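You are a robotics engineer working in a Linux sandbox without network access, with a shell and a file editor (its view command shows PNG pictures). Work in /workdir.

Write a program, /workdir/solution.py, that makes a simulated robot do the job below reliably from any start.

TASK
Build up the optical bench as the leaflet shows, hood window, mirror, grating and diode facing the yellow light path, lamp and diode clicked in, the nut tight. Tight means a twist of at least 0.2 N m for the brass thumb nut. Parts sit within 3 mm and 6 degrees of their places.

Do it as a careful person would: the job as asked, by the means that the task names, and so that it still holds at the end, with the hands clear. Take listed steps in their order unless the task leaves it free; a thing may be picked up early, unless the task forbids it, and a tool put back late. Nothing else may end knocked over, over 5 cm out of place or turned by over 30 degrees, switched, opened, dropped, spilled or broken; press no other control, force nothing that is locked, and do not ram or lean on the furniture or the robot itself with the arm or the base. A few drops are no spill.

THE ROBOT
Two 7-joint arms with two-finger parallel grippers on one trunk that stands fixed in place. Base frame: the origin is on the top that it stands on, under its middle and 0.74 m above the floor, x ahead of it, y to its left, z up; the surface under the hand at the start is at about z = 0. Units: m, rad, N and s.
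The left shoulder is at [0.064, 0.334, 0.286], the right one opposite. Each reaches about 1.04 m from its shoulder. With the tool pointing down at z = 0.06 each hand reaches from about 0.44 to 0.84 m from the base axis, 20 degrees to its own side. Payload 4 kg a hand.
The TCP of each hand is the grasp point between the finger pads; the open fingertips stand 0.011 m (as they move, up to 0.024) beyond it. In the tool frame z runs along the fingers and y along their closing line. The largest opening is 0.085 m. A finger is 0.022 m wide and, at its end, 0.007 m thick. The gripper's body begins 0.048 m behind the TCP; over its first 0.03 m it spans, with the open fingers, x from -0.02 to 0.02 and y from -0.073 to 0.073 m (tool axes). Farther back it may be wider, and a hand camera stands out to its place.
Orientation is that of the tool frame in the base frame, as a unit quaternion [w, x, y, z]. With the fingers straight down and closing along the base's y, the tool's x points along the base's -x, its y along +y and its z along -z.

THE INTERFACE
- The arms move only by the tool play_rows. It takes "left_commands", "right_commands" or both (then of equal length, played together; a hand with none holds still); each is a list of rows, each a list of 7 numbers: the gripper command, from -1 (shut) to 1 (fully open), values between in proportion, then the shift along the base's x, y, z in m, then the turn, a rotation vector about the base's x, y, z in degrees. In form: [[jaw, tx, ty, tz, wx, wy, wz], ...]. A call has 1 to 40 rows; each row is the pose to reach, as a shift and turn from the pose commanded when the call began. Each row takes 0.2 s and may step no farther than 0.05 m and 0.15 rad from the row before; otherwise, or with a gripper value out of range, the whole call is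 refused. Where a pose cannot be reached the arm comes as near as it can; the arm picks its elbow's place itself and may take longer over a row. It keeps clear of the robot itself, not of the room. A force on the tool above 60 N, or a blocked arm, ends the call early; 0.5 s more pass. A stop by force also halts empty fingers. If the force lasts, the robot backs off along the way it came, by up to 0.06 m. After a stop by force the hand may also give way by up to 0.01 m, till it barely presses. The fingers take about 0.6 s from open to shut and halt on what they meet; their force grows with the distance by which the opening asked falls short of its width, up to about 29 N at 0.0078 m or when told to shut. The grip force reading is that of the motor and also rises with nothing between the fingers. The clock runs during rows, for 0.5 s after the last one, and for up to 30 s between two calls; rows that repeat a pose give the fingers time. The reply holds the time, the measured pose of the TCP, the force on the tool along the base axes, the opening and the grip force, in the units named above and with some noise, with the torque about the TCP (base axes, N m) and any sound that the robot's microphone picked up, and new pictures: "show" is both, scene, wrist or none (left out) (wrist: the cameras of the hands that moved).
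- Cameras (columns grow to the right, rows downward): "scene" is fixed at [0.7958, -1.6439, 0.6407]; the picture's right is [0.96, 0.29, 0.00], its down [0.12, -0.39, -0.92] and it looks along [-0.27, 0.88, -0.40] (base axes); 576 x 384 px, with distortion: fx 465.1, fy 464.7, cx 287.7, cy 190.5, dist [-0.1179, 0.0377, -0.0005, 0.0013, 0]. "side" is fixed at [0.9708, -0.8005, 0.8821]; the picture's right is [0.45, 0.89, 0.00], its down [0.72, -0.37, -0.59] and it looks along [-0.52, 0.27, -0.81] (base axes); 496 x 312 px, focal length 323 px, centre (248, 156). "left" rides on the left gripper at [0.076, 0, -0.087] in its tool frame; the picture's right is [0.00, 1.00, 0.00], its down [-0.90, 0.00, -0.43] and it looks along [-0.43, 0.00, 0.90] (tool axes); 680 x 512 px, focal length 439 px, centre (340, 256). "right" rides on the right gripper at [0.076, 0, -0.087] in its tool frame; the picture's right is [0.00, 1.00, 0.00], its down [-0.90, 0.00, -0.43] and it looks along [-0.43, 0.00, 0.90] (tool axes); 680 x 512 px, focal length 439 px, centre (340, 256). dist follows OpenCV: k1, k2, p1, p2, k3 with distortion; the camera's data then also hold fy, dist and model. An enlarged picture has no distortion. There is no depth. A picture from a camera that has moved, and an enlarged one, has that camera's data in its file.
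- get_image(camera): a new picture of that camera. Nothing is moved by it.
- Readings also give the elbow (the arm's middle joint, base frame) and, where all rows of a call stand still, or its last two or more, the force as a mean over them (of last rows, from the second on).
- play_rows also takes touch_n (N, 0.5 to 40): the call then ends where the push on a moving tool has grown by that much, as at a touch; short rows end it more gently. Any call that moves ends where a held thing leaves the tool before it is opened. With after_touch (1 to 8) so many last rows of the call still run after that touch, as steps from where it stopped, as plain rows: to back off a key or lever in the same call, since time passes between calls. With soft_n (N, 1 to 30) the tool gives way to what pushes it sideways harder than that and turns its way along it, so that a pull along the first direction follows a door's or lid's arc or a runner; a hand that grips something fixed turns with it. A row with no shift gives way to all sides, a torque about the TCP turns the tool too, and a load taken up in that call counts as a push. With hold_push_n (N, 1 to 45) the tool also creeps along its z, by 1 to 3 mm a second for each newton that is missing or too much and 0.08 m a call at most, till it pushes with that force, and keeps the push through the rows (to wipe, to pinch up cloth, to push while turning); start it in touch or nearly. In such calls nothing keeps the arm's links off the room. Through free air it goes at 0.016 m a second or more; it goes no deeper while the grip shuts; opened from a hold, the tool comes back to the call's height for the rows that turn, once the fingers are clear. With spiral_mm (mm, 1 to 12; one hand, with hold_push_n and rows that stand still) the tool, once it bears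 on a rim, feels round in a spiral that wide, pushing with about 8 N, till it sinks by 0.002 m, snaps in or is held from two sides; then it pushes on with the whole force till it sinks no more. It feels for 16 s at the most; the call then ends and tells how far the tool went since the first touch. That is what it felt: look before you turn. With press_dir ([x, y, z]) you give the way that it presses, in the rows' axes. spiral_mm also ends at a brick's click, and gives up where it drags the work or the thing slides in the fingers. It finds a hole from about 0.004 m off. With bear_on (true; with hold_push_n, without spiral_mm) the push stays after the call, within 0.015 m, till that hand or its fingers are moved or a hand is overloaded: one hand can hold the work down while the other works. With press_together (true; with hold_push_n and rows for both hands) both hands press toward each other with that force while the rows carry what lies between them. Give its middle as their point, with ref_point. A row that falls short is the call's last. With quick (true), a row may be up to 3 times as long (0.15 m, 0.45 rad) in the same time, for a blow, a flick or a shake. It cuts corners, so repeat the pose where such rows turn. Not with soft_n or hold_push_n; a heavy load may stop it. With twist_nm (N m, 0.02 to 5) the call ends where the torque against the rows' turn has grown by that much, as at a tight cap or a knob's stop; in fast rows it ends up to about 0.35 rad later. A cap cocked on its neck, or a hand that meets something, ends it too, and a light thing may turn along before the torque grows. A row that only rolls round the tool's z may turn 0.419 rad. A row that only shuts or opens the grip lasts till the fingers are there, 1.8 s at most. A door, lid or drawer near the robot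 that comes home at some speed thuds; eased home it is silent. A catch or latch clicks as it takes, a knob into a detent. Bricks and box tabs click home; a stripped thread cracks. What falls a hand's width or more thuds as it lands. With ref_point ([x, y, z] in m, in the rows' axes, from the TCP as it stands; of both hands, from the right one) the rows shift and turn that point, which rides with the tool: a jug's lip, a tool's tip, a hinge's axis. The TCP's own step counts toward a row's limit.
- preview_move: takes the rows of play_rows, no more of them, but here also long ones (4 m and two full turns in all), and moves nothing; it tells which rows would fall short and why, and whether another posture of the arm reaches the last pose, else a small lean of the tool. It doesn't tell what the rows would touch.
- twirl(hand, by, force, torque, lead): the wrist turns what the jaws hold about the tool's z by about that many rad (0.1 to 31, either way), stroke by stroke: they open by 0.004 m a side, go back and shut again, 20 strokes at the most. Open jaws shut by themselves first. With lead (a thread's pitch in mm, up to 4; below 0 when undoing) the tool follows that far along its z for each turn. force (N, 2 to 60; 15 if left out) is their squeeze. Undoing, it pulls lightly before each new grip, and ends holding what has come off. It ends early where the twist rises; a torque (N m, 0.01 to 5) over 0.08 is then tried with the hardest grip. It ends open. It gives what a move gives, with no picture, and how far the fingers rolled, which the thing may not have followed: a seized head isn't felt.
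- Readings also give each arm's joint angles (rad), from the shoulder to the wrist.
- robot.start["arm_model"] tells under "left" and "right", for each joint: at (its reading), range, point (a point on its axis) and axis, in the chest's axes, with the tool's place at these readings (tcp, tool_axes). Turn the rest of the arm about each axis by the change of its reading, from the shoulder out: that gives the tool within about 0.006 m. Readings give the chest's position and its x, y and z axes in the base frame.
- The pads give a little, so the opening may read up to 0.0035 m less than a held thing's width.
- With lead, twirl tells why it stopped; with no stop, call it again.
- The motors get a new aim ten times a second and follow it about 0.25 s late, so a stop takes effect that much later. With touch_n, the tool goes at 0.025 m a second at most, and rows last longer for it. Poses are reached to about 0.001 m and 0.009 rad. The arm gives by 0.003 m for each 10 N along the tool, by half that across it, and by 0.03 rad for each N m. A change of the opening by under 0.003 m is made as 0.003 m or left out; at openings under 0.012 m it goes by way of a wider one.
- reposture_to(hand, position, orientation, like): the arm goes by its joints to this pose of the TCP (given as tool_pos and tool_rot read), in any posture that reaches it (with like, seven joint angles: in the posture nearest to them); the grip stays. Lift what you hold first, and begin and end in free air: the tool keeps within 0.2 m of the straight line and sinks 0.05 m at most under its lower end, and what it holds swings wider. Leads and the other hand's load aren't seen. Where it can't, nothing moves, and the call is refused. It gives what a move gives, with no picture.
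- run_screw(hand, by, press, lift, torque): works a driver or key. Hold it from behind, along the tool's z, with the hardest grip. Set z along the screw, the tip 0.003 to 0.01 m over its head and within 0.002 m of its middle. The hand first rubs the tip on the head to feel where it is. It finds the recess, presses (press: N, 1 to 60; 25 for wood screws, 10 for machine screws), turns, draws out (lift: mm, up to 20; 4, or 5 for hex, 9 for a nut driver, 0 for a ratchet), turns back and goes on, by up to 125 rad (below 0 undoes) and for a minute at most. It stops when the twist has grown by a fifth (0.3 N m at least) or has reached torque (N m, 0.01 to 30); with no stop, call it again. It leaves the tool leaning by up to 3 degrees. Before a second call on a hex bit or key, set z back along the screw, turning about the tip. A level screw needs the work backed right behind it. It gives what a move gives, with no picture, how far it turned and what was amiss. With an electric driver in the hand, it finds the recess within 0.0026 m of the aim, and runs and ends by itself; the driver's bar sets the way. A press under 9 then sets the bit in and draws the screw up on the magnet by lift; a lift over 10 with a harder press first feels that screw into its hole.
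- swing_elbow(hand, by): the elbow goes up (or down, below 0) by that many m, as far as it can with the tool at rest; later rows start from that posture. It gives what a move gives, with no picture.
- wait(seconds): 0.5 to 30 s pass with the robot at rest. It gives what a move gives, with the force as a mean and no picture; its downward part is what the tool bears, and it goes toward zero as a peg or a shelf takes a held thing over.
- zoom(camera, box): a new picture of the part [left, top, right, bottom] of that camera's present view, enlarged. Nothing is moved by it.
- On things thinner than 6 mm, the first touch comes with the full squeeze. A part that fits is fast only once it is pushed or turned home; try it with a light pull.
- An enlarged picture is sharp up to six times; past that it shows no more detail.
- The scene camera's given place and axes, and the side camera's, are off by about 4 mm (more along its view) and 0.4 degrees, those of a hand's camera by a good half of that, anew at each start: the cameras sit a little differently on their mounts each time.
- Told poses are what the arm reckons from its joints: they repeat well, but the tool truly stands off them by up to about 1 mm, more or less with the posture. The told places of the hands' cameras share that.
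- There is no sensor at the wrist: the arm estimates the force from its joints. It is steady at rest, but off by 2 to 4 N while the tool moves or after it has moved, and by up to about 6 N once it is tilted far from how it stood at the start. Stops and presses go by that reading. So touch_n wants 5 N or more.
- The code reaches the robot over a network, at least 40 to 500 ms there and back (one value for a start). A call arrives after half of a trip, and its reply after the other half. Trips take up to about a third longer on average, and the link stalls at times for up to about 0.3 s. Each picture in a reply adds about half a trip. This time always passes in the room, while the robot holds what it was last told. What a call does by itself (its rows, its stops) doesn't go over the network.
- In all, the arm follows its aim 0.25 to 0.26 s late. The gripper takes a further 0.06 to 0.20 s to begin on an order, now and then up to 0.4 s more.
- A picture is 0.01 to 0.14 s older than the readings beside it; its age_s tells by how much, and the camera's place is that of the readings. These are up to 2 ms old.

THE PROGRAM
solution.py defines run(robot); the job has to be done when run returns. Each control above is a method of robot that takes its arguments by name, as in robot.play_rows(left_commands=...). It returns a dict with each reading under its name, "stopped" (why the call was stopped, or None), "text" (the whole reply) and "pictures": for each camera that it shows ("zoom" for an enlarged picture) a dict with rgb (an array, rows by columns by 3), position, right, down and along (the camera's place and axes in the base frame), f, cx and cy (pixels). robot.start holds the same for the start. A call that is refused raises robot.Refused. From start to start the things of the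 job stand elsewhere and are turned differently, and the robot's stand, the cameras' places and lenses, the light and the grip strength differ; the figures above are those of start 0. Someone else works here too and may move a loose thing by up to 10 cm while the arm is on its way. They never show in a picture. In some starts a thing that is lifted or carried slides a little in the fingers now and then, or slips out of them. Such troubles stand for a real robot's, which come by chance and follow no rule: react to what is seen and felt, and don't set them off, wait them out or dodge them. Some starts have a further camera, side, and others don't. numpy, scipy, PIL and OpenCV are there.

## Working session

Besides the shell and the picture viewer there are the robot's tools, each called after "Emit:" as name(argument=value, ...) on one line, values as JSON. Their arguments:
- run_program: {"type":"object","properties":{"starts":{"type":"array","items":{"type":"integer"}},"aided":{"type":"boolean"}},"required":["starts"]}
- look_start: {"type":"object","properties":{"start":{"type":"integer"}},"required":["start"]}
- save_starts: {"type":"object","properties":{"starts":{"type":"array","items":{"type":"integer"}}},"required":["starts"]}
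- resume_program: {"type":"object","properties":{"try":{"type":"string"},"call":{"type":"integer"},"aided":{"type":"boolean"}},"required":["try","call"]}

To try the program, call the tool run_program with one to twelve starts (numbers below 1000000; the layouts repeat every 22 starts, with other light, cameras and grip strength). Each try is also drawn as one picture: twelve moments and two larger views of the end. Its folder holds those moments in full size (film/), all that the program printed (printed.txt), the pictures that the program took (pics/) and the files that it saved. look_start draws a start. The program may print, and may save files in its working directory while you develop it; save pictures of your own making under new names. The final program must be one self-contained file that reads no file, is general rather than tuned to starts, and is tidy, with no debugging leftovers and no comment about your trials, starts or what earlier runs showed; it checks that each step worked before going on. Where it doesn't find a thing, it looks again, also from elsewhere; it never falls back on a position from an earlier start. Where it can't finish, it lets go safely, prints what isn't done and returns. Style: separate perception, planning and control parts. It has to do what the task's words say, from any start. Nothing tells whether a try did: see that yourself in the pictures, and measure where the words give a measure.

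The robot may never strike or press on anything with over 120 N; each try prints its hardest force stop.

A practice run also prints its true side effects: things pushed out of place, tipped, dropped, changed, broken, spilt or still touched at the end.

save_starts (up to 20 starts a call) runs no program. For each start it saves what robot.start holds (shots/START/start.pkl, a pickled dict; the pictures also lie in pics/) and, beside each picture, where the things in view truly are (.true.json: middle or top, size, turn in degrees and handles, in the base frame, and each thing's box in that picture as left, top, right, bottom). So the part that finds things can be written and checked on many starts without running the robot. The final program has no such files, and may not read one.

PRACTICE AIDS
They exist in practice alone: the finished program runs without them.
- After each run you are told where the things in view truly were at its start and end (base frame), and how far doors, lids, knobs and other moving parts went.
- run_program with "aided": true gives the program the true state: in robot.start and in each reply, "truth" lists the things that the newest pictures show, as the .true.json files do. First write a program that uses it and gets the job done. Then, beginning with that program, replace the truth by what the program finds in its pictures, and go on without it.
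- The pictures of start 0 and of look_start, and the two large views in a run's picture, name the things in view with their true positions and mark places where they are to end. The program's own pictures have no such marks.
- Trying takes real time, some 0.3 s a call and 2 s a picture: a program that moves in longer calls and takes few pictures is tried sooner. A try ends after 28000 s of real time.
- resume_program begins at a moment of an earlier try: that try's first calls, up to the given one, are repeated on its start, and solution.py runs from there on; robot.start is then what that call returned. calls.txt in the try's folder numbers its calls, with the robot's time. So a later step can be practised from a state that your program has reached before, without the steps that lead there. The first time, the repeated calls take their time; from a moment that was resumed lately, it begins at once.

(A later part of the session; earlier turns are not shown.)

```bash
cd /workdir; cat dev/log.py dev/off.py dev/lg.sh; cat dev/src/30_view.py
```

```text
# ---- development only: records replies and logs what the job does
import pickle,time,os,traceback,resource
np.set_printoptions(precision=2,suppress=True,linewidth=200)
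_LOG=None; _CLOCK=[0,0]
def log(*a):
    print('[%d]'%_CLOCK[1],*a,file=_LOG,flush=True)
def _pack(r):
    r=dict(r)
    if r.get('pictures'): r['pictures']={k:{**p,'rgb':cv2.imencode('.png',np.ascontiguousarray(p['rgb']),[cv2.IMWRITE_PNG_COMPRESSION,1])[1]} for k,p in r['pictures'].items()}
    return r
def _unpack(r):
    if r.get('pictures'): r['pictures']={k:{**p,'rgb':cv2.imdecode(p['rgb'],1)} for k,p in r['pictures'].items()}
    return r
def _records(path):
    with open(path,'rb') as f:
        while True:
            try: yield pickle.load(f)
            except EOFError: return
class Ended(BaseException): pass
class Recorder:
    def __init__(self,robot):
        self.robot,self.n,self.Refused,self.start,self.out=robot,0,robot.Refused,robot.start,open('record.pkl','wb')
        pickle.dump(('start',{},_pack(self.start)),self.out)
    def __getattr__(self,name):
        def call(**kw):
            self.n+=1
            try: r=getattr(self.robot,name)(**kw)
            except self.Refused as e: r=str(e)
            pickle.dump((name,kw,r if isinstance(r,str) else _pack(r)),self.out); self.out.flush()
            if isinstance(r,str): log('REFUSED',name,r); raise self.Refused(r)
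            _CLOCK[:]=r.get('clock',_CLOCK[0]),self.n
            return r
        return call
def _wrap(cls,name,after=None,before=None):
    f=getattr(cls,name)
    def g(self,*a,**k):
        if before: before(self,*a,**k)
        t=time.process_time(); r=f(self,*a,**k)
        if after: after(self,r,time.process_time()-t,*a,**k)
        return r
    g.__wrapped__=getattr(f,'__wrapped__',f); setattr(cls,name,g)
mm=lambda v:np.round(np.asarray(v)*1e3,1)
def _delta(part,A,B):
    return '%s %.1fdeg'%(mm(carry(B,part.shape.middle[None])[0]-carry(A,part.shape.middle[None])[0]),np.degrees(np.arccos(min(1,A[:3,2]@B[:3,2])) if part.is_round else angle_between(rot(A),rot(B))))
_M=[0]; _merit=merit
def merit(*a,**k):
    r=_merit(*a,**k); _M[0]=r.max(); return r
_es=edge_support
def edge_support(shape,*a,**k):
    f,d=_es(shape,*a,**k)
    if shape is BENCH: _M[0]=(f/(d+.02)).max()
    return f,d
_old={}
def _move(self,r,t,T,step=0,**o):
    if o or not r: log('  move',' '.join('%s=%s'%(k[:5],v) for k,v in o.items()),'off',mm(pos(self.T)-pos(T)),'F',self.force,'w%.1f'%(self.opening*1e3),(self.stopped or '').split('): ')[-1][:30])
_wrap(Arm,'move',_move)
def _note(self,r,t,reply):
    self.text=reply.get('text') or ''; self.force=np.array(reply[self.side+'_contact_force']).round(1)
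    extra=[l for l in self.text.split('\n') if l.strip() and not any(l.startswith(k) for k in ('left_','right_','chest','clock'))]
    if extra and _CLOCK[1] and any(w in self.text.lower() for w in ('sound','hear','click','thud','rolled','turned','short','left the','spiral')): log('  TEXT',' | '.join(extra)[:400])
_wrap(Arm,'note',_note)
_wrap(Arm,'grip',lambda s,r,t,o:log('  grip %.1f -> %.1f'%(o*1e3,s.opening*1e3),'F',s.force))
_wrap(Arm,'press',lambda s,r,t,T,f,o:log('  press',f,'off',mm(pos(s.T)-pos(T)),'F',s.force,'clicks',s.clicks))
_wrap(Scene,'find',lambda s,r,t,part,*a:log('find',part.name,r and (mm(s.middle(part)),s.poses[part][2,:3]),'%.1fs'%t))
_wrap(Scene,'follow',lambda s,r,t,part,*a:log(' follow',part.name,r,'m%.2f'%_M[0],_delta(part,_old['T'],s.poses[part]),'low %.1f'%(1e3*lowest(part.shape,s.poses[part])),_misfit(s,part)),lambda s,part,*a:_old.update(T=s.poses[part]))
_wrap(Scene,'review',lambda s,r,t,part,*a:log(' review',part.name,'m%.2f'%_M[0],*((_delta(part,_old['T'],s.poses[part]),_misfit(s,part)) if part in s.poses else ('LOST',))),lambda s,part,*a:_old.update(T=s.poses[part]))
def _misfit(s,part):
    d,a=s.misfit(part); return 'misfit %s %.1f'%(mm(d),np.degrees(a)) if np.linalg.norm(d)<.02 else ''
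for _n in ('resurvey','search','inspect','tighten','push_home','make_room','audit','complete'): _wrap(Job,_n,None,lambda s,*a,_n=_n,**k:log('==',_n,*[x.name for x in a if isinstance(x,Part)],'t%.0f'%_CLOCK[0]))
_wrap(Planner,'arrival',lambda s,r,t,*a:r is None and log('  no arrival'))
_wrap(Scene,'has_changed',lambda s,r,t,*a:r and log('  CHANGED'))
def _held(s,r,t,part,tool,grip,view):
    log(' held',part.name,'m%.2f'%_M[0],'NONE' if r is None else '%s rot %s'%(mm(carry(inverse(r),part.shape.middle[None])[0]-carry(inverse(grip),part.shape.middle[None])[0]),np.degrees(spin_of(rot(r).T@rot(grip))).round(1)))
_wrap(Scene,'follow_held',_held)
_wrap(Scene,'follow_bench',lambda s,r,t,*a:log(' bench',r,'s%.2f'%_M[0],mm(pos(s.bench)-pos(_old['B'])),'%.2fdeg'%np.degrees(spin_of(rot(s.bench)@rot(_old['B']).T)[2]),'z%.1f'%(s.bench[2,3]*1e3)),lambda s,*a:_old.update(B=s.bench))
_wrap(Planner,'choose_grasp',lambda s,r,t,part,*a:log('grasp',part.name,r and 'w%.0f sp%.0f cost %.1f tilt %.0f/%.0f'%(r.width*1e3,r.spare*1e3,r.cost,np.degrees(tilt_of(r.tool)),np.degrees(tilt_of(r.grip))),'%.1fs'%t))
_wrap(Planner,'choose_place',lambda s,r,t,part,grip,*a:log('place',part.name,r and ('seat' if r[1] else 'rest %s at %s'%(r[0][2,:3],mm(pos(r[0]))),'tilt %.0f'%np.degrees(tilt_of(r[0]@grip))),'%.1fs'%t))
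_wrap(Planner,'route',lambda s,r,t,*a:r is None and log('  no route'))
_wrap(Job,'go',lambda s,r,t,goal,*a:log('  go q',s.arm.q,'room %.2f off %.1f t%.0f'%(s.arm.limb.room(s.arm.q),apart(s.arm.T,goal)*1e3,_CLOCK[0])))
def _overlay(name,view,things,others=()):
    im=cv2.resize(view.rgb,None,fx=1.5,fy=1.5,interpolation=cv2.INTER_CUBIC)
    for shape,T in things:
        t=Trace(shape,T[None],view,.5*MM,others)
        for p,s in zip((t.uv+.5)*1.5-.5,t.support): cv2.circle(im,(int(p[0]*4),int(p[1]*4)),7,(0,255,0) if s>.3 else (255,160,0) if s>.12 else (255,0,0),-1,cv2.LINE_AA,2)
    os.makedirs('dbg',exist_ok=True); cv2.imwrite('dbg/%03d_%s.jpg'%(_CLOCK[1],name),im[...,::-1])
VIEWS={}
_wrap(Scene,'follow',lambda s,r,t,part,views:views and _overlay('follow_'+part.name,views[0],[(part.shape,s.poses[part])],s.things(part)))
_wrap(Scene,'review',lambda s,r,t,part,views:[_overlay('review%d'%k,v,[(part.shape,s.poses.get(part,_old['T']))],s.things(part)) for k,v in enumerate(views)])
_wrap(Scene,'follow_held',lambda s,r,t,part,tool,grip,view:_overlay('held',view,[(part.shape,tool@inverse(grip if r is None else r))]))
_JOB=[]
_wrap(Job,'__init__',lambda s,r,t,*a:_JOB.append(s))
def _dump(*a,**k):
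    job=_JOB[-1]; sc=job.scene
    if sc is None or sc.bench is None: return
    names=lambda v:{p.name for p in v}; rel=sc.relief; os.makedirs('state',exist_ok=True)
    pickle.dump(dict(side=job.arm.side,camera=dict(vars(job.arm.camera)),asked=job.arm.asked,idle=job.idle_balls,held=job.held and job.held.name,grip=job.grip,width=job.width,
        sets={k:names(v) for k,v in vars(job).items() if isinstance(v,set)},unsure=names(sc.unsure),lost={p.name:v for p,v in sc.lost.items()},failures=job.failures,bench=sc.bench,caddies=[(CADDIES.index(a),T) for a,T in sc.caddies],poses={p.name:T for p,T in sc.poses.items()},
        centre=rel.origin+(rel.SPAN,rel.SPAN,0),solid=np.packbits(rel.solid),on_table=rel.on_table,on_floor=rel.on_floor),open('state/%03d.pkl'%_CLOCK[1],'wb'))
_wrap(Arm,'look',_dump); _wrap(Job,'advance',None,_dump)
def restore(robot,run,n):
    '''The job as it was at call n (or the last saved state before it), and the last view.'''
    recs=_records(f'/workdir/runs/{run}/record.pkl'); first=_unpack(next(recs)[2]); view=None
    class R: start=first
    job=Job(R); k=max(k for k in (int(f[:-4]) for f in os.listdir(f'/workdir/runs/{run}/state')) if k<=n)
    d=pickle.load(open(f'/workdir/runs/{run}/state/{k:03d}.pkl','rb')); by={p.name:p for p in PARTS}
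    job.arm=arm=[a for a in job.arms if a.side==d['side']][0]; vars(arm.camera).update(d['camera']); arm.asked=d['asked']; job.idle_balls=d['idle']
    job.held,job.grip,job.width=by.get(d['held']),d['grip'],d['width']
    for key,v in d['sets'].items(): setattr(job,key,{by[x] for x in v})
    job.start_scene(d['centre']); sc=job.scene; sc.unsure={by[x] for x in d['unsure']}; sc.bench=d['bench']; sc.caddies=[(CADDIES[a],T) for a,T in d['caddies']]; sc.poses={by[x]:T for x,T in d['poses'].items()}
    sc.lost={by[x]:v for x,v in d.get('lost',{}).items()}; job.failures=d.get('failures',[])
    rel=sc.relief; rel.solid=np.unpackbits(d['solid'])[:rel.solid.size].reshape(rel.solid.shape)>0; rel.on_table,rel.on_floor=d['on_table'],d['on_floor']
    for i,(name,kw,r) in enumerate(recs,1):
        if i>n: break
        if isinstance(r,str): continue
        if name in('zoom','get_image'):
            if i==k: view=arm.view(list(_unpack(r)['pictures'].values())[0])
        elif arm.side+'_tool_pos' in r: Arm.note.__wrapped__(arm,r)
    for a in job.arms: a.robot=robot
    _CLOCK[:]=0,n
    return job,view
_print=print
def print(*a,**k):
    if 'file' not in k and _LOG: log('PRINT',*a)
    _print(*a,**k)
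def run(robot):
    global _LOG
    _LOG=open('log.txt','w'); t=time.time()
    try: main(Recorder(robot))
    except Exception: log(traceback.format_exc()); _print(traceback.format_exc()[-600:])
    _print('sim %.0fs real %.0fs cpu %.0fs %dMB'%(_CLOCK[0],time.time()-t,time.process_time(),resource.getrusage(0).ru_maxrss/1024))
def main(robot): Job(robot).run()
exec(open('/workdir/dev/data.py').read())
exec(open('/workdir/dev/log.py').read().replace("_LOG=None","_LOG=sys.stdout").replace("os.makedirs('dbg',exist_ok=True); cv2.imwrite('dbg/","os.makedirs('/tmp/dbg',exist_ok=True); cv2.imwrite('/tmp/dbg/"))
_dump=lambda *a,**k:None
def relief_map(sc,marks=(),k=5,out='/tmp/a.png'):
    rel=sc.relief; h=rel.heights
    im=cv2.applyColorMap(np.uint8(np.clip(np.sqrt(h/0.29),0,1)*255),cv2.COLORMAP_TURBO); im[h==0]=(235,235,235); im[(h==0)&(rel.table>0)]=(200,230,200); im[rel.walls==0]=(0,0,60)
    im=cv2.resize(im,None,fx=k,fy=k,interpolation=cv2.INTER_NEAREST)
    px=lambda P:(((P[...,:2]-rel.origin[:2])/rel.CELL+.5)*k)[...,::-1].round().astype(np.int32)
    for shape,T in sc.things(): cv2.polylines(im,[cv2.convexHull(px(carry(T,shape.corners)))],True,(0,0,0),1)
    for p in marks: cv2.circle(im,tuple(px(np.asarray(p))),4,(255,0,255),-1)
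    return im[::-1,::-1]
#!/bin/bash
# usage: lg.sh run from to
awk -v a=$2 -v b=$3 '{n=substr($1,2)+0} n>=a && n<=b' /workdir/runs/$1/log.txt | sed -e "s/right joints allow a turn about the tool's z of: \[[^]]*\]//; s/left joints allow a turn about the tool's z of: \[[^]]*\]//; s/array(//g" | grep -v "touch=10 off \[ *-\?[01]\.[0-9]* \+-\?[01]\.[0-9]* \+-\?[01]\.[0-9]* *\]" | cut -c1-${4:-190}


# ======================================================================================
# Perception
# ======================================================================================

class Camera:
    """A hand camera: how it sits on the tool, and what is white to it."""

    MOUNT = pose(np.array([[0, -0.9027, -0.4303], [1, 0, 0], [0, -0.4303, 0.9027]]) / np.hypot(0.9027, 0.4303) ** np.array([0, 1, 1]),
                 (0.0757, 0, -0.087))

    def __init__(self, picture):
        self.f, self.size = picture["f"], np.array(picture["rgb"].shape[1::-1])
        self.error, self.turn, self.shift, self._offsets = np.eye(4), np.eye(3), np.zeros(3), []
        self.white, self.table = np.zeros(3), np.zeros(3)

    @property
    def mount(self):
        return self.MOUNT @ self.error

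    def view(self, picture, tool, opening, links):
        """The view of a picture.  Its told pose is finer than the tool's, but stands off it by a fixed amount."""
        told, nominal = told_pose(picture), tool @ self.MOUNT
        self._offsets.append(np.concatenate([pos(nominal) - pos(told), spin_of(rot(nominal) @ rot(told).T)]))
        mean = np.mean(self._offsets[:40], axis=0)
        self.shift, self.turn = mean[:3], spin(mean[3:])
        return View(self, picture, told, [(hand_for(opening).shape, tool), (links, np.eye(4))])

    def balance(self, view, bench):
        """Takes the grey of the bench as neutral, and notes the tone of the table round it."""
        spots = grid(np.arange(-170, 171, 10), np.arange(-120, 121, 10), [PLATE])
        outside = (np.abs(spots[:, :2]) - (115, 68)).max(1)
        uv, _, shown = view.shows(carry(bench, spots * MM))
        tones = tones_of(sample(view.rgb, uv))
        self.white, self.table = (np.median(tones[shown & where], 0) for where in (outside < -5, outside > 20))
        self.white[2] = self.table[2]

    def pixels(self, tool, points):
        """Where whole pictures from the tool poses would show the points, and whether they would."""
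        local = carry(inverse(tool @ self.mount), points)
        uv = self.size / 2 + self.f * local[..., :2] / np.maximum(local[..., 2:], 1e-3)
        return uv, ((uv > 8) & (uv < self.size - 8)).all(-1)


class View:
    """A picture, the pose of its camera (x right, y down, z along) and what hides things in it."""

    def __init__(self, camera, picture, told, robot_parts):
        self.camera, self.told, self.robot_parts = camera, told, robot_parts
        self.rgb, self.f = np.ascontiguousarray(picture["rgb"]), picture["f"]
        self.centre = np.array([picture["cx"], picture["cy"]]) - 0.5

    @property
    def T(self):
        return pose(self.camera.turn @ rot(self.told), pos(self.told) + self.camera.shift) @ self.camera.error

    def project(self, points):
        """Pixel places and depths of points."""
        T = self.T
        local = (points - pos(T)) @ rot(T)
        depth = np.maximum(local[..., 2], 1e-3)
        return self.centre + self.f * local[..., :2] / depth[..., None], depth

    def rays(self, uv):
        flat = (np.asarray(uv, float) - self.centre) / self.f
        return unit(np.concatenate([flat, np.ones_like(flat[..., :1])], -1)) @ rot(self.T).T

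    def past_hand(self):
        """The part of the picture that looks past the fingers and the arm."""
        height, width = self.rgb.shape[:2]
        ways = self.rays(grid(np.arange(1.5, height, 4), np.arange(1.5, width, 4))[:, ::-1])
        hidden = hidden_by(self.robot_parts, pos(self.T) + ways, pos(self.T))
        hidden = cv2.dilate(hidden.reshape(len(range(2, height, 4)), -1).astype(np.uint8), np.ones((3, 3)))
        return cv2.resize(hidden, (width, height), interpolation=cv2.INTER_NEAREST) == 0

    def mask(self, shape, T):
        """Notes that a thing in the hand hides a part of the picture."""
        self.robot_parts.append((shape, T))
        vars(self).pop("past_hand", None)

    def shows(self, points, others=()):
        """Pixel places and depths of points, and whether the picture shows them."""
        uv, depth = self.project(points)
        height, width = self.rgb.shape[:2]
        shown = ((uv > 3) & (uv < (width - 4, height - 4))).all(-1)
        doubtful = shown & ~self.past_hand[np.clip(uv[..., 1], 0, height - 1).astype(int), np.clip(uv[..., 0], 0, width - 1).astype(int)]
        shown[doubtful] = ~hidden_by(self.robot_parts, points[doubtful], pos(self.T))
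        shown[shown] = ~hidden_by(others, points[shown], pos(self.T))
        return uv, depth, shown

    def labels(self):
        """The index in LABELS of each pixel."""
        smooth = cv2.bilateralFilter(self.rgb, 5, 18, 2)
        red, blue, light = np.moveaxis(tones_of(smooth) - self.camera.white.astype(np.float32), -1, 0)
        table = self.camera.table - self.camera.white
        tinted = np.hypot(red - table[0], blue - table[1]) < 0.055
        if (tinted & (light > -0.7)).mean() > 0.1:
            light = light - np.clip(np.percentile(light[::4, ::4][tinted[::4, ::4]], 60), -0.5, 0.3)
        self.light = light.astype(np.float16)
        rules = {
            "table": tinted & (light > -0.8) & (light < 0.35),
            "red": (red > 0.45) & (blue > -0.5) & (red + blue > 0.2),
            "blue": (red < -0.2) & (blue > 0.2),
            "green": (red < -0.28) & (blue < -0.2) & (blue - 0.5 * red < 0),
            "brass": (blue < -0.52) & (red > -0.2),
            "floor": (red > 0.06) & (red - blue > 0.15) & (light < -0.45) & (light > -1.3),
            "dark": light < -0.75,
            "copper": (red > 0.12) & (blue < -0.17),
            "tan": (np.abs(red - 0.025) < 0.055) & (blue < -0.092) & (blue > -0.24) & (light < 0.25),
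            "grey": np.hypot(red, blue) < 0.2}
        return np.select(list(rules.values()), [np.uint8(LABELS.index(name)) for name in rules], np.uint8(LABELS.index("other")))

    def has(self, *names):
        """A map of the pixels with one of these labels."""
        return np.isin(LABELS, names)[self.labels]

    def labels_at(self, uv):
        height, width = self.labels.shape
        return self.labels[np.clip(uv[..., 1] + 0.5, 0, height - 1).astype(int), np.clip(uv[..., 0] + 0.5, 0, width - 1).astype(int)]

    def outline(self, things):
        """A map that is 1 where things, given as (shape, pose), would show."""
        mask = np.zeros(self.rgb.shape[:2], np.uint8)
        for shape, T in things:
            for solid in shape.solids:
                uv, depth = self.project(carry(T, solid.corners))
                if depth.min() > 0.01:
                    cv2.fillConvexPoly(mask, cv2.convexHull(uv.round().astype(np.int32)), 1)
        return mask.astype(np.float32)

    def explained(self, known):
        """A map that is 1 where the picture shows the bare table or one of the known things."""
        def near(mask, size):
            return cv2.dilate(mask.astype(np.uint8), np.ones((int(size * self.f / 439) | 1,) * 2)) > 0

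        benches, caddies = ([thing for thing in known if thing[0] in kinds] for kinds in ((BENCH,), CADDIES))
        parts = [thing for thing in known if thing[0] not in (BENCH, *CADDIES)] + [(POSTS, T) for _, T in benches]
        edges = self.edge_field(0)
        clear = near(self.outline(parts), 9) | self.has("table") & (edges[..., 0] + edges[..., 2] < 0.5)
        for plates, bare in ((caddies, self.has(*GROUND)),
                             (benches, self.has("table") | self.has("dark", "grey") & (self.light < -0.3))):
            clear |= near(self.outline(plates), 15) & ~near(~near(bare, 9), 9)
        return cv2.medianBlur((clear & self.past_hand).astype(np.uint8), 3)

    @functools.lru_cache(16)
    def edge_field(self, level):
        """The colour structure tensor of the picture shrunk by 2 ** level, in units of a clear edge."""
        image = self.rgb.astype(np.float32)
        for _ in range(level):
            image = cv2.pyrDown(image)
        image = cv2.GaussianBlur(image, (0, 0), 0.6 if level else 0.8)
        light = cv2.GaussianBlur(image.mean(2), (0, 0), 4) + 60
        gx, gy = (cv2.Scharr(image, cv2.CV_32F, *way) / 32 for way in ((1, 0), (0, 1)))
        field = np.dstack([dot(gx, gx), dot(gx, gy), dot(gy, gy)]) / light[..., None] ** 2
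        clear = max(0.03, 4 * np.sqrt(np.percentile(field[::3, ::3, 0] + field[::3, ::3, 2], 35)))
        return (field / clear ** 2).astype(np.float32)


def told_pose(picture):
    return pose(spin(spin_of(np.column_stack([picture[k] for k in ("right", "down", "along")]))), picture["position"])


def fixed_view(picture):
    """The view of a fixed camera, freed of its distortion."""
    K = np.array([[picture["f"], 0, picture["cx"]], [0, picture["f"], picture["cy"]], [0, 0, 1]])
    rgb = cv2.undistort(np.ascontiguousarray(picture["rgb"]), K, np.array(picture.get("dist", [0.0] * 5), float))
    return View(Camera(picture), {**picture, "rgb": rgb}, told_pose(picture), [])


def tones_of(rgb):
    """Logarithms of red over green, of blue over green and of the brightness."""
    logs = np.log(rgb.astype(np.float32) + 4)
    return np.stack([logs[..., 0] - logs[..., 1], logs[..., 2] - logs[..., 1], logs.max(-1)], -1)


def blurred(image, size):
    return cv2.blur(image.astype(np.float32), (int(size) | 1,) * 2)


def sample(image, uv):
    """An image's values at the places uv, zero outside it."""
    flat = uv.reshape(-1, 2).astype(np.float32)
    padded = np.zeros((len(flat) // 1024 + 1, 1024, 2), np.float32)
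    padded.reshape(-1, 2)[:len(flat)] = np.clip(flat, -1e4, 1e4)
    values = cv2.remap(image, padded, None, cv2.INTER_LINEAR)
    return values.reshape((-1,) + image.shape[2:])[:len(flat)].reshape(uv.shape[:-1] + image.shape[2:])


def hidden_by(others, points, eye):
    """Whether points are hidden from the eye by other things, given as (shape, pose)."""
    hidden = np.zeros(points.shape[:-1], bool)
    for shape, T in others:
        local, ways = (points - pos(T)) @ rot(T), unit((eye - points) @ rot(T))
        aside = cross(shape.middle - local, ways)
        near = ~hidden & (dot(aside, aside) < shape.reach ** 2)
        if near.any():
            hidden[near] = shape.hides(local[near], ways[near], np.linalg.norm(eye - points[near], axis=-1))
    return hidden


class Trace:
    """The edges that a shape would show in a view at several poses, and the picture's edges near them."""

    def __init__(self, shape, T, view, slack, others=(), stride=1):
        pick, camera = slice(None, None, stride), view.T
        tangent, outward = shape.tangent[pick], shape.outward[pick]
        way = unit(carry(inverse(T), pos(camera)[None]) - shape.edge[pick])
        first, second = dot(way, shape.first[pick]), dot(way, shape.second[pick])
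        owner, index = np.nonzero((np.maximum(first, second) > 0.1) | shape.is_outline[pick])
        way, crease = way[owner, index], np.minimum(first, second)[owner, index] > 0
        side = unit(cross(tangent[index], way))
        side *= np.where(dot(side, outward[index]) < 0, -1, 1)[:, None]
        local = shape.edge[pick][index] + shape.radius[pick][index, None] * np.where(crease[:, None], outward[index], side)
        points = np.einsum("nij,nj->ni", rot(T)[owner], local) + pos(T)[owner]
        uv, depth, shown = view.shows(points, others)
        shown[shown] = ~shape.hides(local[shown], way[shown])
        owner, index, points, way, crease, uv, depth = (a[shown] for a in (owner, index, points, way, crease, uv, depth))
        plane = cross(points - pos(camera), np.einsum("nij,nj->ni", rot(T)[owner], tangent[index])) @ rot(camera)
        plane /= np.hypot(plane[:, 0], plane[:, 1])[:, None] + 1e-12
        self.owner, self.index, self.points, self.uv = owner, index * stride, points, uv
        self.normal, self.push, self.pixel = plane[:, :2], plane @ rot(camera).T, depth / view.f
        self.length = stride * (shape.length * shape.weight)[self.index] * np.sqrt(
            np.maximum(1 - dot(way, tangent[index]) ** 2, 0))
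        self.blunt = crease & (shape.radius[self.index] > 0.3 * MM)
        self._search(view, slack)

    def _search(self, view, slack):
        """Finds each sample's offset to the picture's edges, and how well they bear it out (0 to 1)."""
        pixel = np.median(self.pixel) if len(self.pixel) else 1.0
        level = int(np.clip(np.round(np.log2(slack / pixel / 1.8)), 0, 3))
        step = self.pixel * 2 ** level
        spread = np.clip(slack / pixel / 2 ** level, 0.7, 5)
        offsets = np.arange(-np.ceil(2.2 * spread) - 1, np.ceil(2.2 * spread) + 2, dtype=np.float32)
        normal = self.normal.astype(np.float32)
        field = sample(view.edge_field(level), (self.uv / 2 ** level).astype(np.float32)[:, None] + offsets[:, None] * normal[:, None])
        nx, ny = normal.T[:, :, None]
        across = nx * nx * field[..., 0] + 2 * nx * ny * field[..., 1] + ny * ny * field[..., 2]
        strength = np.sqrt(np.maximum(across - 3 * (field[..., 0] + field[..., 2] - across), 0))
        before, here, after = strength[:, :-2], strength[:, 1:-1], strength[:, 2:]
        peak = (here >= before) & (here > after)
        place = offsets[1:-1] + peak * (after - before) / np.maximum(4 * here - 2 * before - 2 * after, 1e-6)
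        support = peak * np.maximum(here - 0.2, 0) / (here + 0.6) * np.exp(-0.5 * (place / np.float32(spread)) ** 2)
        self.support, vote = support.max(1), support * support * support
        self.offset = step * (vote * place).sum(1) / (vote.sum(1) + 1e-12)
        self.slack = spread * step

    def trust(self):
        """The weights of the offsets in a least squares fit."""
        return self.length * self.support / (self.support + 0.15) * np.where(self.blunt, 0.3, 1) / self.slack ** 2 / (4 * MM)

    def total(self, values, count):
        """The sums of values over the samples of each of the poses."""
        return sparse.csr_matrix((np.ones(len(self.owner)), (self.owner, np.arange(len(self.owner)))),
                                 (count, len(self.owner))) @ values


def fit(shape, T, views, slacks, others=(), stride=1, freedom=np.eye(6), prior=None):
    """Moves poses till the shape's edges lie on those of the views, one step for each slack.

    Motions are shifts and turns about the shape's middle.  The columns of freedom are the allowed ones;
    a prior is an expected pose and the information matrix of the motion away from it.
    """
    for slack in slacks:
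        centre = carry(T, shape.middle[None])[:, 0]
        H = np.tile(np.diag([1, 1, 1] + [shape.reach ** 2] * 3) * 0.3 / slack ** 2, (len(T), 1, 1))
        pull = np.zeros((len(T), 6))
        for view in views:
            trace = Trace(shape, T, view, slack, others, stride)
            J = np.hstack([trace.push, cross(trace.points - centre[trace.owner], trace.push)])
            weighted = trace.trust()[:, None] * J
            H += trace.total((weighted[:, :, None] * J[:, None]).reshape(-1, 36), len(T)).reshape(-1, 6, 6)
            pull += trace.total(weighted * trace.offset[:, None], len(T))
        if prior:
            expected, information = prior
            H += information
            pull += np.hstack([carry(expected, shape.middle[None]) - centre, spin_of(rot(expected) @ transposed(rot(T)))]) @ information
        step = np.linalg.solve(freedom.T @ H @ freedom, (pull @ freedom)[..., None])[..., 0] @ freedom.T
        T = shifted(turned(T, step[:, 3:], centre), step[:, :3])
    return T


def edge_support(shape, T, views, slack, others=(), stride=1):
    """For each pose: the length of edge that the views bear out, and the length that they should show."""
    found, due = np.zeros(len(T)), np.zeros(len(T))
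    for view in views:
        trace = Trace(shape, T, view, slack, others, stride)
        found += trace.total(trace.length * trace.support, len(T))
        due += trace.total(trace.length, len(T))
    return found, due
```

```bash
cd /workdir; cat dev/src/20_things.py; ls runs; df -h /workdir | tail -1; free -m
```

```text
# ======================================================================================
# The things: bench, caddies, parts and hand
# ======================================================================================

PLATE, RIM = 15, 23
LIGHT_PATH = ((-82, 32), (78, 32), (78, -30), (-66, -30))
POCKETS = {"lens": (-28, 32, 0, 14, 30), "slit": (18, 32, 0, 6, 32), "mirror": (78, 32, -135, 12, 34),
           "grating": (78, -30, 135, 16, 34), "diode": (-66, -30, 0, 10, 30), "cell": (6, -38, 0, 30, 44)}
SOCKET, STUD = (-82, 32), (6, -50)


def add_pocket(shape, place, floor, rim, colour, mouth=1.9, wall=4.1):
    """Four walls round a foot; the place gives its x, y, yaw and two sizes."""
    x, y, yaw, u, v = place
    for at, u, v in ((frame(x, y, yaw=yaw + turn), *size) for turn, size in
                     ((0, (u, v)), (90, (v, u)), (180, (u, v)), (270, (v, u)))):
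        shape.box((u / 2 + mouth - 1, u / 2 + wall), (-v / 2 - wall, v / 2 + wall), (floor, rim), colour, at=at, weight=0)
        for out in (mouth, wall):
            shape.line((u / 2 + out, -v / 2 - out, rim), (u / 2 + out, v / 2 + out, rim), at=at)


def add_posts(shape):
    """The lamp's socket and the stud."""
    shape.lathe([(15, PLATE), (15, 23.5), (13.6, 25), (5.2, 25)], "metal", frame(*SOCKET))
    shape.lathe([(2.85, PLATE), (2.85, 61.2), (2.1, 62), (0, 62)], "metal", frame(*STUD))
    return shape


def bench_shape():
    shape = add_posts(Shape(4, 6))
    shape.box((-115, 115), (-68, 68), (3, PLATE), "dark", 3, weight=0.4)
    for place in POCKETS.values():
        add_pocket(shape, place, PLATE, RIM, "dark")
    for side in (-0.95, 0.95):
        for a, b in ((-66, -42), (-14, 8), (28, 45)):
            shape.line((a, 32 + side, PLATE + 0.1), (b, 32 + side, PLATE + 0.1))
        for a, b in ((-54, -36), (-24, -16), (-8, 20), (28, 62)):
            shape.line((a, -30 + side, PLATE + 0.1), (b, -30 + side, PLATE + 0.1))
    return shape.done()


def caddy_shape(pockets, bosses):
    shape = Shape(3, 6)
    shape.box((-85, 85), (-65, 65), (0, 8), "tan", 1.5, weight=0.5)
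    for place in pockets:
        add_pocket(shape, place, 8, 14, "tan", 1.6, 4)
    for x, y, r, top, hole in bosses:
        shape.lathe([(r, 8), (r, top), (hole, top)], "tan", frame(x, y))
    return shape.done()


def lens_shape():
    shape = Shape(2)
    shape.box((-7, 7), (-15, 15), (0, 40), "red", 1.1)
    for side in (-1, 1):
        shape.disc(11.2, "dark", frame(side * 7.5, 0, 24, side * X))
        shape.disc(8.5, "glass", frame(side * 7.6, 0, 24, side * X))
    return shape.done()


def slit_shape():
    shape = Shape(2)
    shape.box((-3, 3), (-16, 16), (0, 40), "brass", 1.0)
    for side in (-1, 1):
        shape.patch(20, 14, "dark", frame(side * 3.2, 0, 24, side * X))
    return shape.done()


def mirror_shape():
    shape = Shape(2)
    shape.box((-6, 6), (-17, 17), (0, 40), "blue", 1.2)
    shape.lathe([(12.8, 0), (12.8, 2.9), (0, 2.9)], "metal", frame(6, 0, 24, X))
    shape.disc(12.8, "glass", frame(8.9, 0, 24, X), weight=0)
    return shape.done()


def grating_shape():
    shape = Shape(2)
    shape.box((-8, 8), (-17, 17), (0, 40), "green", 1.1)
    shape.box((8, 10.9), (-13, 13), (11, 37), "rainbow")
    return shape.done()


def add_eye(shape):
    shape.lathe([(7, 1), (7, 8.9), (0, 8.9)], "brass", frame(0, 0, 24, X))
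    shape.disc(4.5, "dark", frame(8.9, 0, 24, X))
    return shape


def diode_shape():
    shape = add_eye(Shape(2, 2))
    shape.box((-5, 5), (-15, 15), (0, 10), "dark", 1.0)
    shape.box((-1.1, 1), (-15, 15), (10, 44), "green")
    return shape.done()


def cell_shape():
    shape = Shape(2)
    shape.box((-15, 15), (-22, 22), (0, 34), "metal", (0.7, 0.7, 2.5))
    shape.disc(3.6, "dark", frame(0, -12, 34))
    shape.disc(3.6, "dark", frame(0, -12, 0, -Z))
    for side in (-1, 1):
        shape.disc(7, "copper", frame(side * 15.6, 8, 24, side * X))
        shape.disc(1.8, "dark", frame(side * 15.6, 8, 24, side * X))
        shape.lathe([(3.9, 0), (3.9, 9), (0, 9)], "copper", frame(side * 7, 22, 24, Y))
    return shape.done()


def hood_shape():
    shape = Shape(3, 3)
    shape.lathe([(17.3, 0), (20, 0), (20, 38)], "metal", weight=0)
    shape.lathe([(20, 38), (20, 66), (0, 66)], "metal", weight=0)
    shape.circle(17.3, 0, (0, -1), (0, -1))
    shape.circle(20, 0, (0, -1), (1, 0))
    for a, b in ((0, 38), (38, 0)):
        shape.line(a * Z, b * Z, 0 * Z, 0 * Z, 20)
    for z in range(38, 63, 6):
        shape.lathe([(20, z), (22.7, z), (22.7, z + 2.7), (20, z + 2.7)], "metal", weight=0)
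        shape.circle(22.7, z, (0, -1), (1, 0), weight=0.6 if z == 38 else 0.25)
        shape.circle(22.7, z + 2.7, (1, 0), (0, 1), weight=1.0 if z == 62 else 0.25)
    shape.circle(19.8, 66, weight=0.2)
    shape.disc(15.6, "hole", frame(z=66), weight=1.5)
    shape.lathe([(0, 0), (17.3, 0)], "hole", weight=0)
    shape.lathe([(8, 18.5), (8, 28.3), (7.3, 29), (0, 29)], "dark", frame(0, 0, 24, X), weight=2)
    shape.disc(5, "glass", frame(29, 0, 24, X))
    return shape.done()


def lamp_shape():
    shape = Shape(2)
    shape.lathe([(0, 0), (3.9, 0), (5, 1.1), (5, 9.4), (13, 9.4), (13, 22), (12, 23), (11, 23)], "metal")
    shape.lathe([(4.9, 23), (4.9, 44.7), (0, 44.7)], "metal")
    shape.lathe([(11, 23), (11, 50.5), (8, 56), (0, 56)], "glass", weight=0.5, opaque=False)
    return shape.done()


def nut_shape():
    shape = Shape(1.5, 1.8)
    shape.lathe([(4.2, 0), (7.6, 0), (7.6, 5.3), (12.6, 5.3), (12.6, 14.2), (11.9, 15), (3.7, 15)], "brass")
    shape.circle(3.7, 15, weight=1.5)
    return shape.done()


class Hand:
    """The gripper with its camera and the wrist at one opening, in the tool frame."""

    PAD_HALF, PAD_LENGTH = 11 * MM, 37.5 * MM
    WIDEST = 85.2 * MM

    def __init__(self, opening):
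        face, swing = opening / 2 / MM, np.arcsin((opening / 2 / MM - 5.5) / 57.5)
        tip = 57.5 * np.cos(swing) - 33
        knuckle = np.array([face + 7.2, tip - 45])
        heel = knuckle + (18.4, -7)
        crank = np.array([30.6, -84]) + 31.8 * heading(0.57 - swing)[:2]
        pad = [(x, face + 3.5, z, 3.5) for x in (-7.5, 0, 7.5) for z in tip - np.linspace(3.5, 34, 6)]
        pad += [(x, face + y, tip - 0.8, 0.8) for x in (-10.2, 10.2) for y in (0.8, 6.2)]
        links = [(x, face + 8, z, 5) for x in (-3.5, 3.5) for z in tip - np.array([12, 20, 28, 36])]
        links += [(x, *p, 8.5) for x in (-6, 6) for p in (knuckle + (3, 0), *np.linspace(heel, crank, 5))]
        links += [(x, *p, 8) for x in (-12.5, 12.5) for p in np.linspace(knuckle, (12.7, -77.6), 5)[:3]]
        finger = np.array(pad + links)
        body = [(0, y, z, 20) for y in (-22, 0, 22) for z in (-67, -85)] + [(0, 0, -115, 41), (0, 0, -142, 41)]
        body += [(-42, 0, z, 22) for z in (-92, -108)] + [(82, 0, -97, 22), (55, 0, -115, 12)]
        body += [(62, y, -152, 22) for y in (-30, 0, 30)] + [(0, 0, z, 40) for z in (-180, -220, -260)]
        balls = np.vstack([finger, finger * (1, -1, 1, 1), body]) * MM
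        self.tip, self.centres, self.radii = tip * MM, balls[:, :3], balls[:, 3]
        self.is_finger = np.arange(len(balls)) < 2 * len(finger)
        self.shape = Shape(skin_step=1000)
        for side in (frame(), frame(yaw=180)):
            self.shape.box((-11.8, 11.8), (face - 0.3, face + 8), (tip - 38, tip + 0.8), "dark", at=side, weight=0)
            self.shape.box((-9, 9), (face + 7, face + 14), (tip - 45, tip - 3), "dark", at=side, weight=0)
            for a, b, half in ((knuckle, heel, 15), (heel, crank, 15), (knuckle, np.array([12.7, -77.6]), 21)):
                at = side @ frame(0, *a, unit([0, *(b - a)]))
                self.shape.box((-half, half), (-8, 8), (-8, np.linalg.norm(b - a) + 8), "dark", at=at, weight=0)
        self.shape.box((-20, 20), (-42, 42), (-100, -46), "dark", weight=0)


@functools.lru_cache(None)
def hand_at(millimetres):
    return Hand(millimetres * MM)


def hand_for(opening):
    return hand_at(round(opening / MM * 2) / 2)


BENCH, POSTS = bench_shape(), add_posts(Shape()).done()
CADDIES = (caddy_shape([(45, 32, 90, 6, 32), (45, -32, 90, 14, 30)], [(-35, 30, 13.4, 12, 0), (-35, -34, 13.6, 18, 5.6)]),
           caddy_shape([(-52, 32, 90, 12, 34), (-52, -32, 90, 16, 34), (8, 30, 0, 30, 44), (58, -30, 0, 10, 30)],
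                       [(4, -36, 2, 17, 0)]))
003_start16
004_start3
005_start1
005_start3
005_start4
006_start3
006_start4
006_start6
007_start0
008_start0
009_start1
009_start2
009_start3
009_start4
009_start5
009_start6
010_start10
010_start11
010_start12
010_start13
010_start14
010_start15
010_start16
010_start17
010_start5
010_start7
010_start8
010_start9
011_start0
011_start11
011_start14
011_start8
012_start0
012_start13
012_start14
012_start2
012_start3
012_start5
012_start8
013_start14
014_start14
015_start0
015_start8
016_start22
016_start23
016_start24
016_start25
016_start26
016_start27
016_start28
016_start29
/dev/vda        252G  3.9G   78G   5% /
               total        used        free      shared  buff/cache   available
Mem:            3984         329        3371          13         515        3655
Swap:              0           0           0
```

```bash
cd /workdir; grep -n "PRINT\|== " runs/016_start24/log.txt | cut -c1-140 | head -80; echo; grep -c . runs/016_start2*/log.txt
```

```text
11:[28] == complete lamp t64
13:[28] == inspect lamp t64
51:[72] == complete hood t195
53:[72] == inspect hood t195
88:[118] == inspect hood t310
92:[125] == complete lens t325
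113:[144] == complete slit t371
135:[164] == complete mirror t407
156:[183] == complete grating t456
177:[203] == complete diode t502
179:[203] == inspect diode t502
219:[248] == push_home diode t628
233:[260] == push_home diode t653
248:[273] == push_home diode t684
262:[285] == complete cell t718
264:[285] == inspect cell t718
268:[293] == make_room cell t743
284:[310] == inspect cell t790
288:[317] == make_room cell t809
289:[317] PRINT Trying again: the cell can't be gripped.
291:[317] == inspect cell t809
305:[335] == inspect cell t878
308:[342] PRINT Trying again: the fingers did not get hold of the cell.
310:[342] == inspect cell t891
321:[358] == inspect cell t949
324:[365] PRINT Trying again: the fingers did not get hold of the cell.
326:[365] == inspect cell t967
337:[381] == inspect cell t1026
340:[388] PRINT Trying again: the fingers did not get hold of the cell.
342:[388] == inspect cell t1040
353:[404] == inspect cell t1089
356:[411] PRINT Trying again: the fingers did not get hold of the cell.
358:[411] == inspect cell t1102
369:[426] == inspect cell t1147
372:[433] PRINT Trying again: the fingers did not get hold of the cell.
374:[433] == inspect cell t1161
410:[475] == complete nut t1285
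431:[495] == tighten t1333
443:[507] == inspect nut t1592
447:[514] PRINT Trying again: the nut is not tight yet.
458:[523] PRINT Trying again: the nut has left the hand.
459:[523] == search nut t1627
466:[533] PRINT Trying again: the nut is not where it was.
467:[533] == search nut t1650
471:[540] == inspect nut t1661
483:[555] == inspect nut t1700
487:[562] PRINT Trying again: the fingers did not get hold of the nut.
489:[562] == inspect nut t1710
507:[580] PRINT Trying again: the nut is not where it was.
508:[580] == search nut t1756
512:[587] == inspect nut t1771
524:[602] == inspect nut t1811
528:[609] PRINT Trying again: the fingers did not get hold of the nut.
530:[609] == inspect nut t1823
540:[621] PRINT Trying again: the nut is not where it was.
541:[621] == search nut t1850
555:[638] PRINT Trying again: a move fell short: stopped (right hand): the held thing left the tool; the commanded pose is now the measured 
556:[638] == search nut t1891
559:[645] == resurvey t1904
562:[666] PRINT Trying again: the nut is nowhere to be seen.
563:[667] PRINT Not done: nut

runs/016_start22/log.txt:270
runs/016_start23/log.txt:357
runs/016_start24/log.txt:563
runs/016_start25/log.txt:336
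runs/016_start26/log.txt:320
runs/016_start27/log.txt:317
runs/016_start28/log.txt:351
runs/016_start29/log.txt:528
```

```bash
cd /workdir; grep -h "press\|push_home" runs/016_start2[2-9]/log.txt | cut -c1-120 | head -70
```

```text
[45]   press 12 off [-0.1  0.   3.3] F [-3.4 -1.4 11.4] clicks 0
[46]   press 20 off [0.  0.  3.3] F [-3.7 -1.6 11.6] clicks 0
[47]   press 30 off [ 0.1 -0.4  2.3] F [-5.  -1.2 10.3] clicks 1
[206]   press 12 off [ 0.4 -0.2  2.7] F [-2.3  0.5  9.7] clicks 1
[207]   press 20 off [-0.2 -0.2  1.6] F [-1.  -1.3  6.5] clicks 2
[69]   press 12 off [ 0.  -0.1  1.8] F [-2.8 -1.1  4.5] clicks 0
[70]   press 20 off [ 0.  -0.1  1.8] F [-2.6 -0.9  4.6] clicks 0
[71]   press 30 off [-0.4 -0.2  0.6] F [-1.7 -0.2  3.6] clicks 1
[316]   press 12 off [ 0.3 -0.1  1.9] F [0.2 1.2 6.4] clicks 1
[317]   press 20 off [ 0.3 -0.3  2. ] F [-0.6  1.4  7. ] clicks 1
[318]   press 30 off [-0.3 -0.5  0.6] F [-1.2 -0.7  5. ] clicks 2
[67]   press 12 off [ 0.3 -0.3  1.7] F [2.  0.7 7.1] clicks 0
[68]   press 20 off [ 0.3 -0.4  1.7] F [2.2 0.7 7.1] clicks 0
[69]   press 30 off [-0.2 -0.2  0.5] F [ 0.9 -0.1  6.5] clicks 1
[243]   press 12 off [ 0.5 -0.4  1.9] F [ 2.3 -0.2  4.5] clicks 1
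[244]   press 20 off [ 0.5 -0.4  1.8] F [ 2.3 -0.3  4.6] clicks 1
[245]   press 30 off [ 0.4 -0.6  1.7] F [ 2.4 -0.3  4.4] clicks 1
[248] == push_home diode t628
[255]   press 12 off [0.1 0.1 2.1] F [0.  0.2 4.8] clicks 1
[256]   press 20 off [0.1 0.1 2.1] F [0.2 0.1 5. ] clicks 1
[257]   press 30 off [0.1 0.1 2.1] F [0.5 0.  5.1] clicks 1
[260] == push_home diode t653
[268]   press 12 off [0.1 0.  1.8] F [-0.1  1.4  4.3] clicks 1
[269]   press 20 off [ 0.1 -0.1  1.8] F [-0.3  1.4  4.3] clicks 1
[270]   press 30 off [ 0.1 -0.1  1.8] F [-0.5  1.   4.4] clicks 1
[273] == push_home diode t684
[280]   press 12 off [ 0.3 -0.2  2. ] F [0.  1.6 6.9] clicks 1
[281]   press 20 off [ 0.2 -0.3  2. ] F [-0.1  1.8  7.1] clicks 1
[282]   press 30 off [0.2 0.  1. ] F [2.4 0.  4.6] clicks 2
[94]   press 12 off [ 0.1 -0.2  1.9] F [-1.6 -1.   8.9] clicks 0
[95]   press 20 off [-0.5 -0.7  1. ] F [-1.5 -1.3  6.7] clicks 1
[236] == push_home diode t561
[244]   press 12 off [ 0.5 -0.3  2.1] F [-1.5  1.7  7. ] clicks 1
[245]   press 20 off [-0.2 -0.3  1.2] F [-1.   0.   4.3] clicks 2
[49]   press 12 off [0.3 0.3 2. ] F [-0.6 -1.   7.7] clicks 0
[50]   press 20 off [0.  0.6 0.8] F [-0.7 -1.9  6.1] clicks 1
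[243] == push_home diode t606
[251]   press 12 off [ 0.2 -0.5  2.5] F [0.7 0.7 6.5] clicks 1
[252]   press 20 off [ 0.1 -0.6  2.6] F [0.6 0.8 6.9] clicks 1
[253]   press 30 off [ 0.  -0.1  1.6] F [-0.2  0.2  5.6] clicks 2
[54]   press 12 off [0.  0.3 1.4] F [-1.9 -0.1  6.5] clicks 0
[55]   press 20 off [0.2 0.4 1.4] F [-2.3 -0.6  7.1] clicks 0
[56]   press 30 off [-0.1  0.2  0.1] F [-1.1 -0.1  2. ] clicks 1
[271]   press 12 off [ 0.4 -0.3  0.9] F [0.2 1.4 2.9] clicks 1
[272]   press 20 off [ 0.4 -0.5  0.9] F [0.2 1.5 3.5] clicks 1
[273]   press 30 off [ 0.2  0.2 -0.4] F [0.2 2.  0.7] clicks 2
[92]   press 12 off [ 0.1 -0.1  1.1] F [0.5 4.5 4. ] clicks 0
[93]   press 20 off [ 0.2 -0.1  1.1] F [0.7 4.5 4. ] clicks 0
[94]   press 30 off [ 0.2  0.5 -0.1] F [1.4 3.6 0.9] clicks 1
[316] == push_home diode t719
[324]   press 12 off [0.3 0.  2. ] F [-1.6 -0.6  3.5] clicks 1
[325]   press 20 off [0.7 0.  2. ] F [-1.9 -1.5  3.7] clicks 1
[326]   press 30 off [ 0.5 -0.1  2. ] F [-1.3 -2.8  3.8] clicks 1
[329] == push_home diode t745
[337]   press 12 off [0.1 0.1 2.3] F [-0.2 -1.8  5.7] clicks 1
[338]   press 20 off [0.1 0.1 2.3] F [-0.3 -1.7  5.8] clicks 1
[339]   press 30 off [-0.4  0.5  1.4] F [ 0.4 -1.5  3.2] clicks 2
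[66]   press 12 off [ 0.2 -0.2  1.9] F [-3.2  0.1  7.6] clicks 0
[67]   press 20 off [-0.6 -0.7  0.7] F [-3.6 -2.7  6.6] clicks 1
[366] == push_home diode t816
[375]   press 12 off [ 0.2 -0.2  2.5] F [-2.   1.3  8.6] clicks 1
[376]   press 20 off [ 0.  -0.2  2.5] F [-0.5  1.6  5.8] clicks 1
[377]   press 30 off [-0.5 -0.1  1. ] F [-1.5  2.   5.4] clicks 2
```

```bash
cd /workdir; for s in 22 23 24 25 26 27 28 29; do echo "-- $s"; grep -h "hood" runs/016_start$s/log.txt | grep "review\|follow\|held\|grasp" | cut -c1-130 | tail -9; done; ls runs/016_start26
```

```text
-- 22
[50] grasp hood w45 sp9 cost 1.7 tilt 15/15 0.1s
[54]  follow hood True m0.94 [-0.1 -0.2 -0. ] 1.7deg low 7.9 
[54] grasp hood w45 sp9 cost 0.9 tilt 15/15 0.2s
[60]  held hood m0.86 [0.1 0.2 0.5] rot [ 0.  0. -0.]
[62]  held hood m0.62 [-0.1 -0.1 -0.3] rot [0. 0. 0.]
[64]  held hood m0.62 [-0.   0.5 -0.1] rot [-0. -0. -0.]
[77]  review hood m0.99 [-1.  -0.5 -0.4] 1.8deg misfit [-0.2 -0.  -0.1] 1.9
[292]  follow hood True m0.81 [0.1 0.1 0.3] 0.7deg low 14.5 misfit [-0.4 -0.   0.1] 2.0
-- 23
[88]  held hood m0.82 [-0.1 -0.  -0.3] rot [ 0.  0. -0.]
[92] grasp hood w45 sp9 cost 2.7 tilt 56/30 0.1s
[95]  follow hood True m0.97 [-1.1 -0.4 -0.1] 1.1deg low 1.3 
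[95] grasp hood w45 sp9 cost 2.0 tilt 55/30 0.2s
[101]  held hood m0.83 [ 0.9  1.3 -0.1] rot [0. 0. 0.]
[104]  held hood m0.56 [-0.1 -0.1 -0. ] rot [ 0. -0.  0.]
[106]  held hood m0.57 [0.2 0.2 0.3] rot [-0.  0.  0.]
[118]  review hood m1.00 [-1.3 -0.1 -1. ] 0.4deg misfit [-0.2 -0.4 -0.4] 0.5
[409]  follow hood True m0.94 [ 0.8 -0.9  0.1] 1.0deg low 15.9 misfit [ 1.  -0.4 -0.3] 0.9
-- 24
[91]  held hood m0.77 [-0.1  0.2 -0.1] rot [ 0. -0.  0.]
[96]  held hood m0.89 [-0.1  0.  -0. ] rot [-0.  0.  0.]
[100] grasp hood w45 sp9 cost 1.3 tilt 0/0 0.0s
[103]  follow hood True m1.09 [ 0.2 -0.5 -0.3] 0.9deg low 0.0 
[103] grasp hood w45 sp9 cost 0.7 tilt 0/0 0.2s
[109]  held hood m0.97 [0.1 0.2 0.3] rot [ 0. -0.  0.]
[111]  held hood m0.90 [0.1 0.1 0.2] rot [-0. -0. -0.]
[113]  held hood m0.89 [-0.1  0.1 -0.5] rot [ 0. -0. -0.]
[125]  review hood m1.08 [-0.3 -0.1 -0.4] 0.2deg misfit [-0.2  0.3  0.1] 0.5
-- 25
[49]  follow hood True m0.91 [-0.   0.1 -0. ] 0.7deg low 8.0 
[98] grasp hood w45 sp9 cost 1.7 tilt 15/15 0.0s
[102]  follow hood True m1.06 [ 0.3 -0.2 -0.1] 0.6deg low 7.7 
[102] grasp hood w45 sp9 cost 0.9 tilt 15/15 0.2s
[108]  held hood m1.00 [-0.  -0.3 -0. ] rot [0. 0. 0.]
[110]  held hood m0.82 [-0.2 -0.5 -0.4] rot [ 0. -0. -0.]
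[112]  held hood m0.81 [0.1 0.4 0.3] rot [ 0. -0.  0.]
[124]  review hood m1.05 [-0.4 -0.3 -0.1] 1.3deg misfit [-0.1 -0.3 -0.1] 1.2
-- 26
[79] grasp hood w45 sp9 cost 4.3 tilt 48/45 0.0s
[83]  follow hood True m0.83 [ 0.6 -1.1 -0.1] 0.8deg low 1.1 
[83] grasp hood w45 sp9 cost 3.6 tilt 48/45 0.2s
[89]  held hood m0.58 [0.8 0.  0.5] rot [-0.  0. -0.]
[92]  held hood m0.42 [ 0.7 -0.2  0.8] rot [-0. -0. -0.]
[94]  held hood m0.41 [-1.4 -0.1 -0.3] rot [-0.3 -2.3  0.6]
[96]  held hood m0.43 [ 0.2 -0.2  0.2] rot [-0.  0. -0.]
[108]  review hood m1.01 [0.5 0.3 0.1] 3.2deg misfit [ 0.6 -0.6  0.1] 3.4
[348]  follow hood True m0.74 [-0.2 -0.  -0.2] 0.6deg low 14.5 misfit [ 0.5 -0.5 -0. ] 3.4
-- 27
[83]  held hood m0.90 [-0.1  0.3 -0.3] rot [-0. -0.  0.]
[87] grasp hood w45 sp9 cost 3.4 tilt 41/45 0.1s
[92]  follow hood True m0.89 [ 1.  -1.4 -0.1] 1.2deg low 1.0 
[92] grasp hood w45 sp9 cost 2.6 tilt 40/45 0.1s
[98]  held hood m0.75 [0.9 1.2 0.4] rot [-0.  0.  0.]
[102]  held hood m0.59 [-0.3  0.1 -0.2] rot [ 0. -0. -0.]
[104]  held hood m0.61 [0.3 0.  0.4] rot [-0. -0.  0.]
[116]  review hood m1.07 [-0.3 -1.9 -0.8] 0.7deg misfit [ 0.8 -0.8 -0.2] 0.9
[367]  follow hood True m0.94 [ 0.2  0.1 -0.1] 1.2deg low 14.6 misfit [ 0.9 -0.6 -0.3] 1.0
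-- 28
[50]  follow hood True m0.66 [ 0.  -0.3  0. ] 0.0deg low 0.0 
[97] grasp hood w45 sp9 cost 1.3 tilt 0/0 0.0s
[101]  follow hood True m1.08 [-0.2 -1.2  0. ] 0.7deg low -0.0 
[101] grasp hood w45 sp9 cost 0.7 tilt 0/0 0.1s
[107]  held hood m1.03 [ 0.  -0.4  0.2] rot [ 0. -0.  0.]
[109]  held hood m0.86 [-0.   0.3  0.1] rot [ 0. -0.  0.]
[111]  held hood m0.86 [0.1 0.1 0.2] rot [ 0. -0. -0.]
[123]  review hood m0.94 [ 0.5 -0.5  0.5] 2.2deg misfit [ 0.2 -0.8  0.1] 2.3
[402]  follow hood True m0.78 [-0.5 -0.3 -0.5] 1.0deg low 14.0 misfit [-0.4 -0.8 -0.4] 2.0
-- 29
[84]  held hood m0.93 [0.1 0.6 0. ] rot [-0. -0.  0.]
[88] grasp hood w45 sp9 cost 2.9 tilt 56/30 0.0s
[91]  follow hood True m0.98 [-1.1 -0.4 -0.1] 1.9deg low 0.1 
[91] grasp hood w45 sp9 cost 2.3 tilt 55/30 0.2s
[97]  held hood m0.84 [ 3.6  0.9 -2. ] rot [ 0. -0.  0.]
[104]  held hood m0.52 [-0.3  0.2 -0.2] rot [0. 0. 0.]
[106]  held hood m0.48 [-0.2 -0.1  0.1] rot [-1.2 -0.6 -1.9]
[108]  held hood m0.48 [ 0.1 -0.1  0.2] rot [ 0. -0.  0.]
[121]  review hood m1.01 [ 1.5  0.5 -2.8] 1.6deg misfit [ 0.1  0.1 -0.4] 1.7
calls.txt
dbg
film
film.png
log.txt
pics
printed.txt
record.pkl
solution.py
state
```

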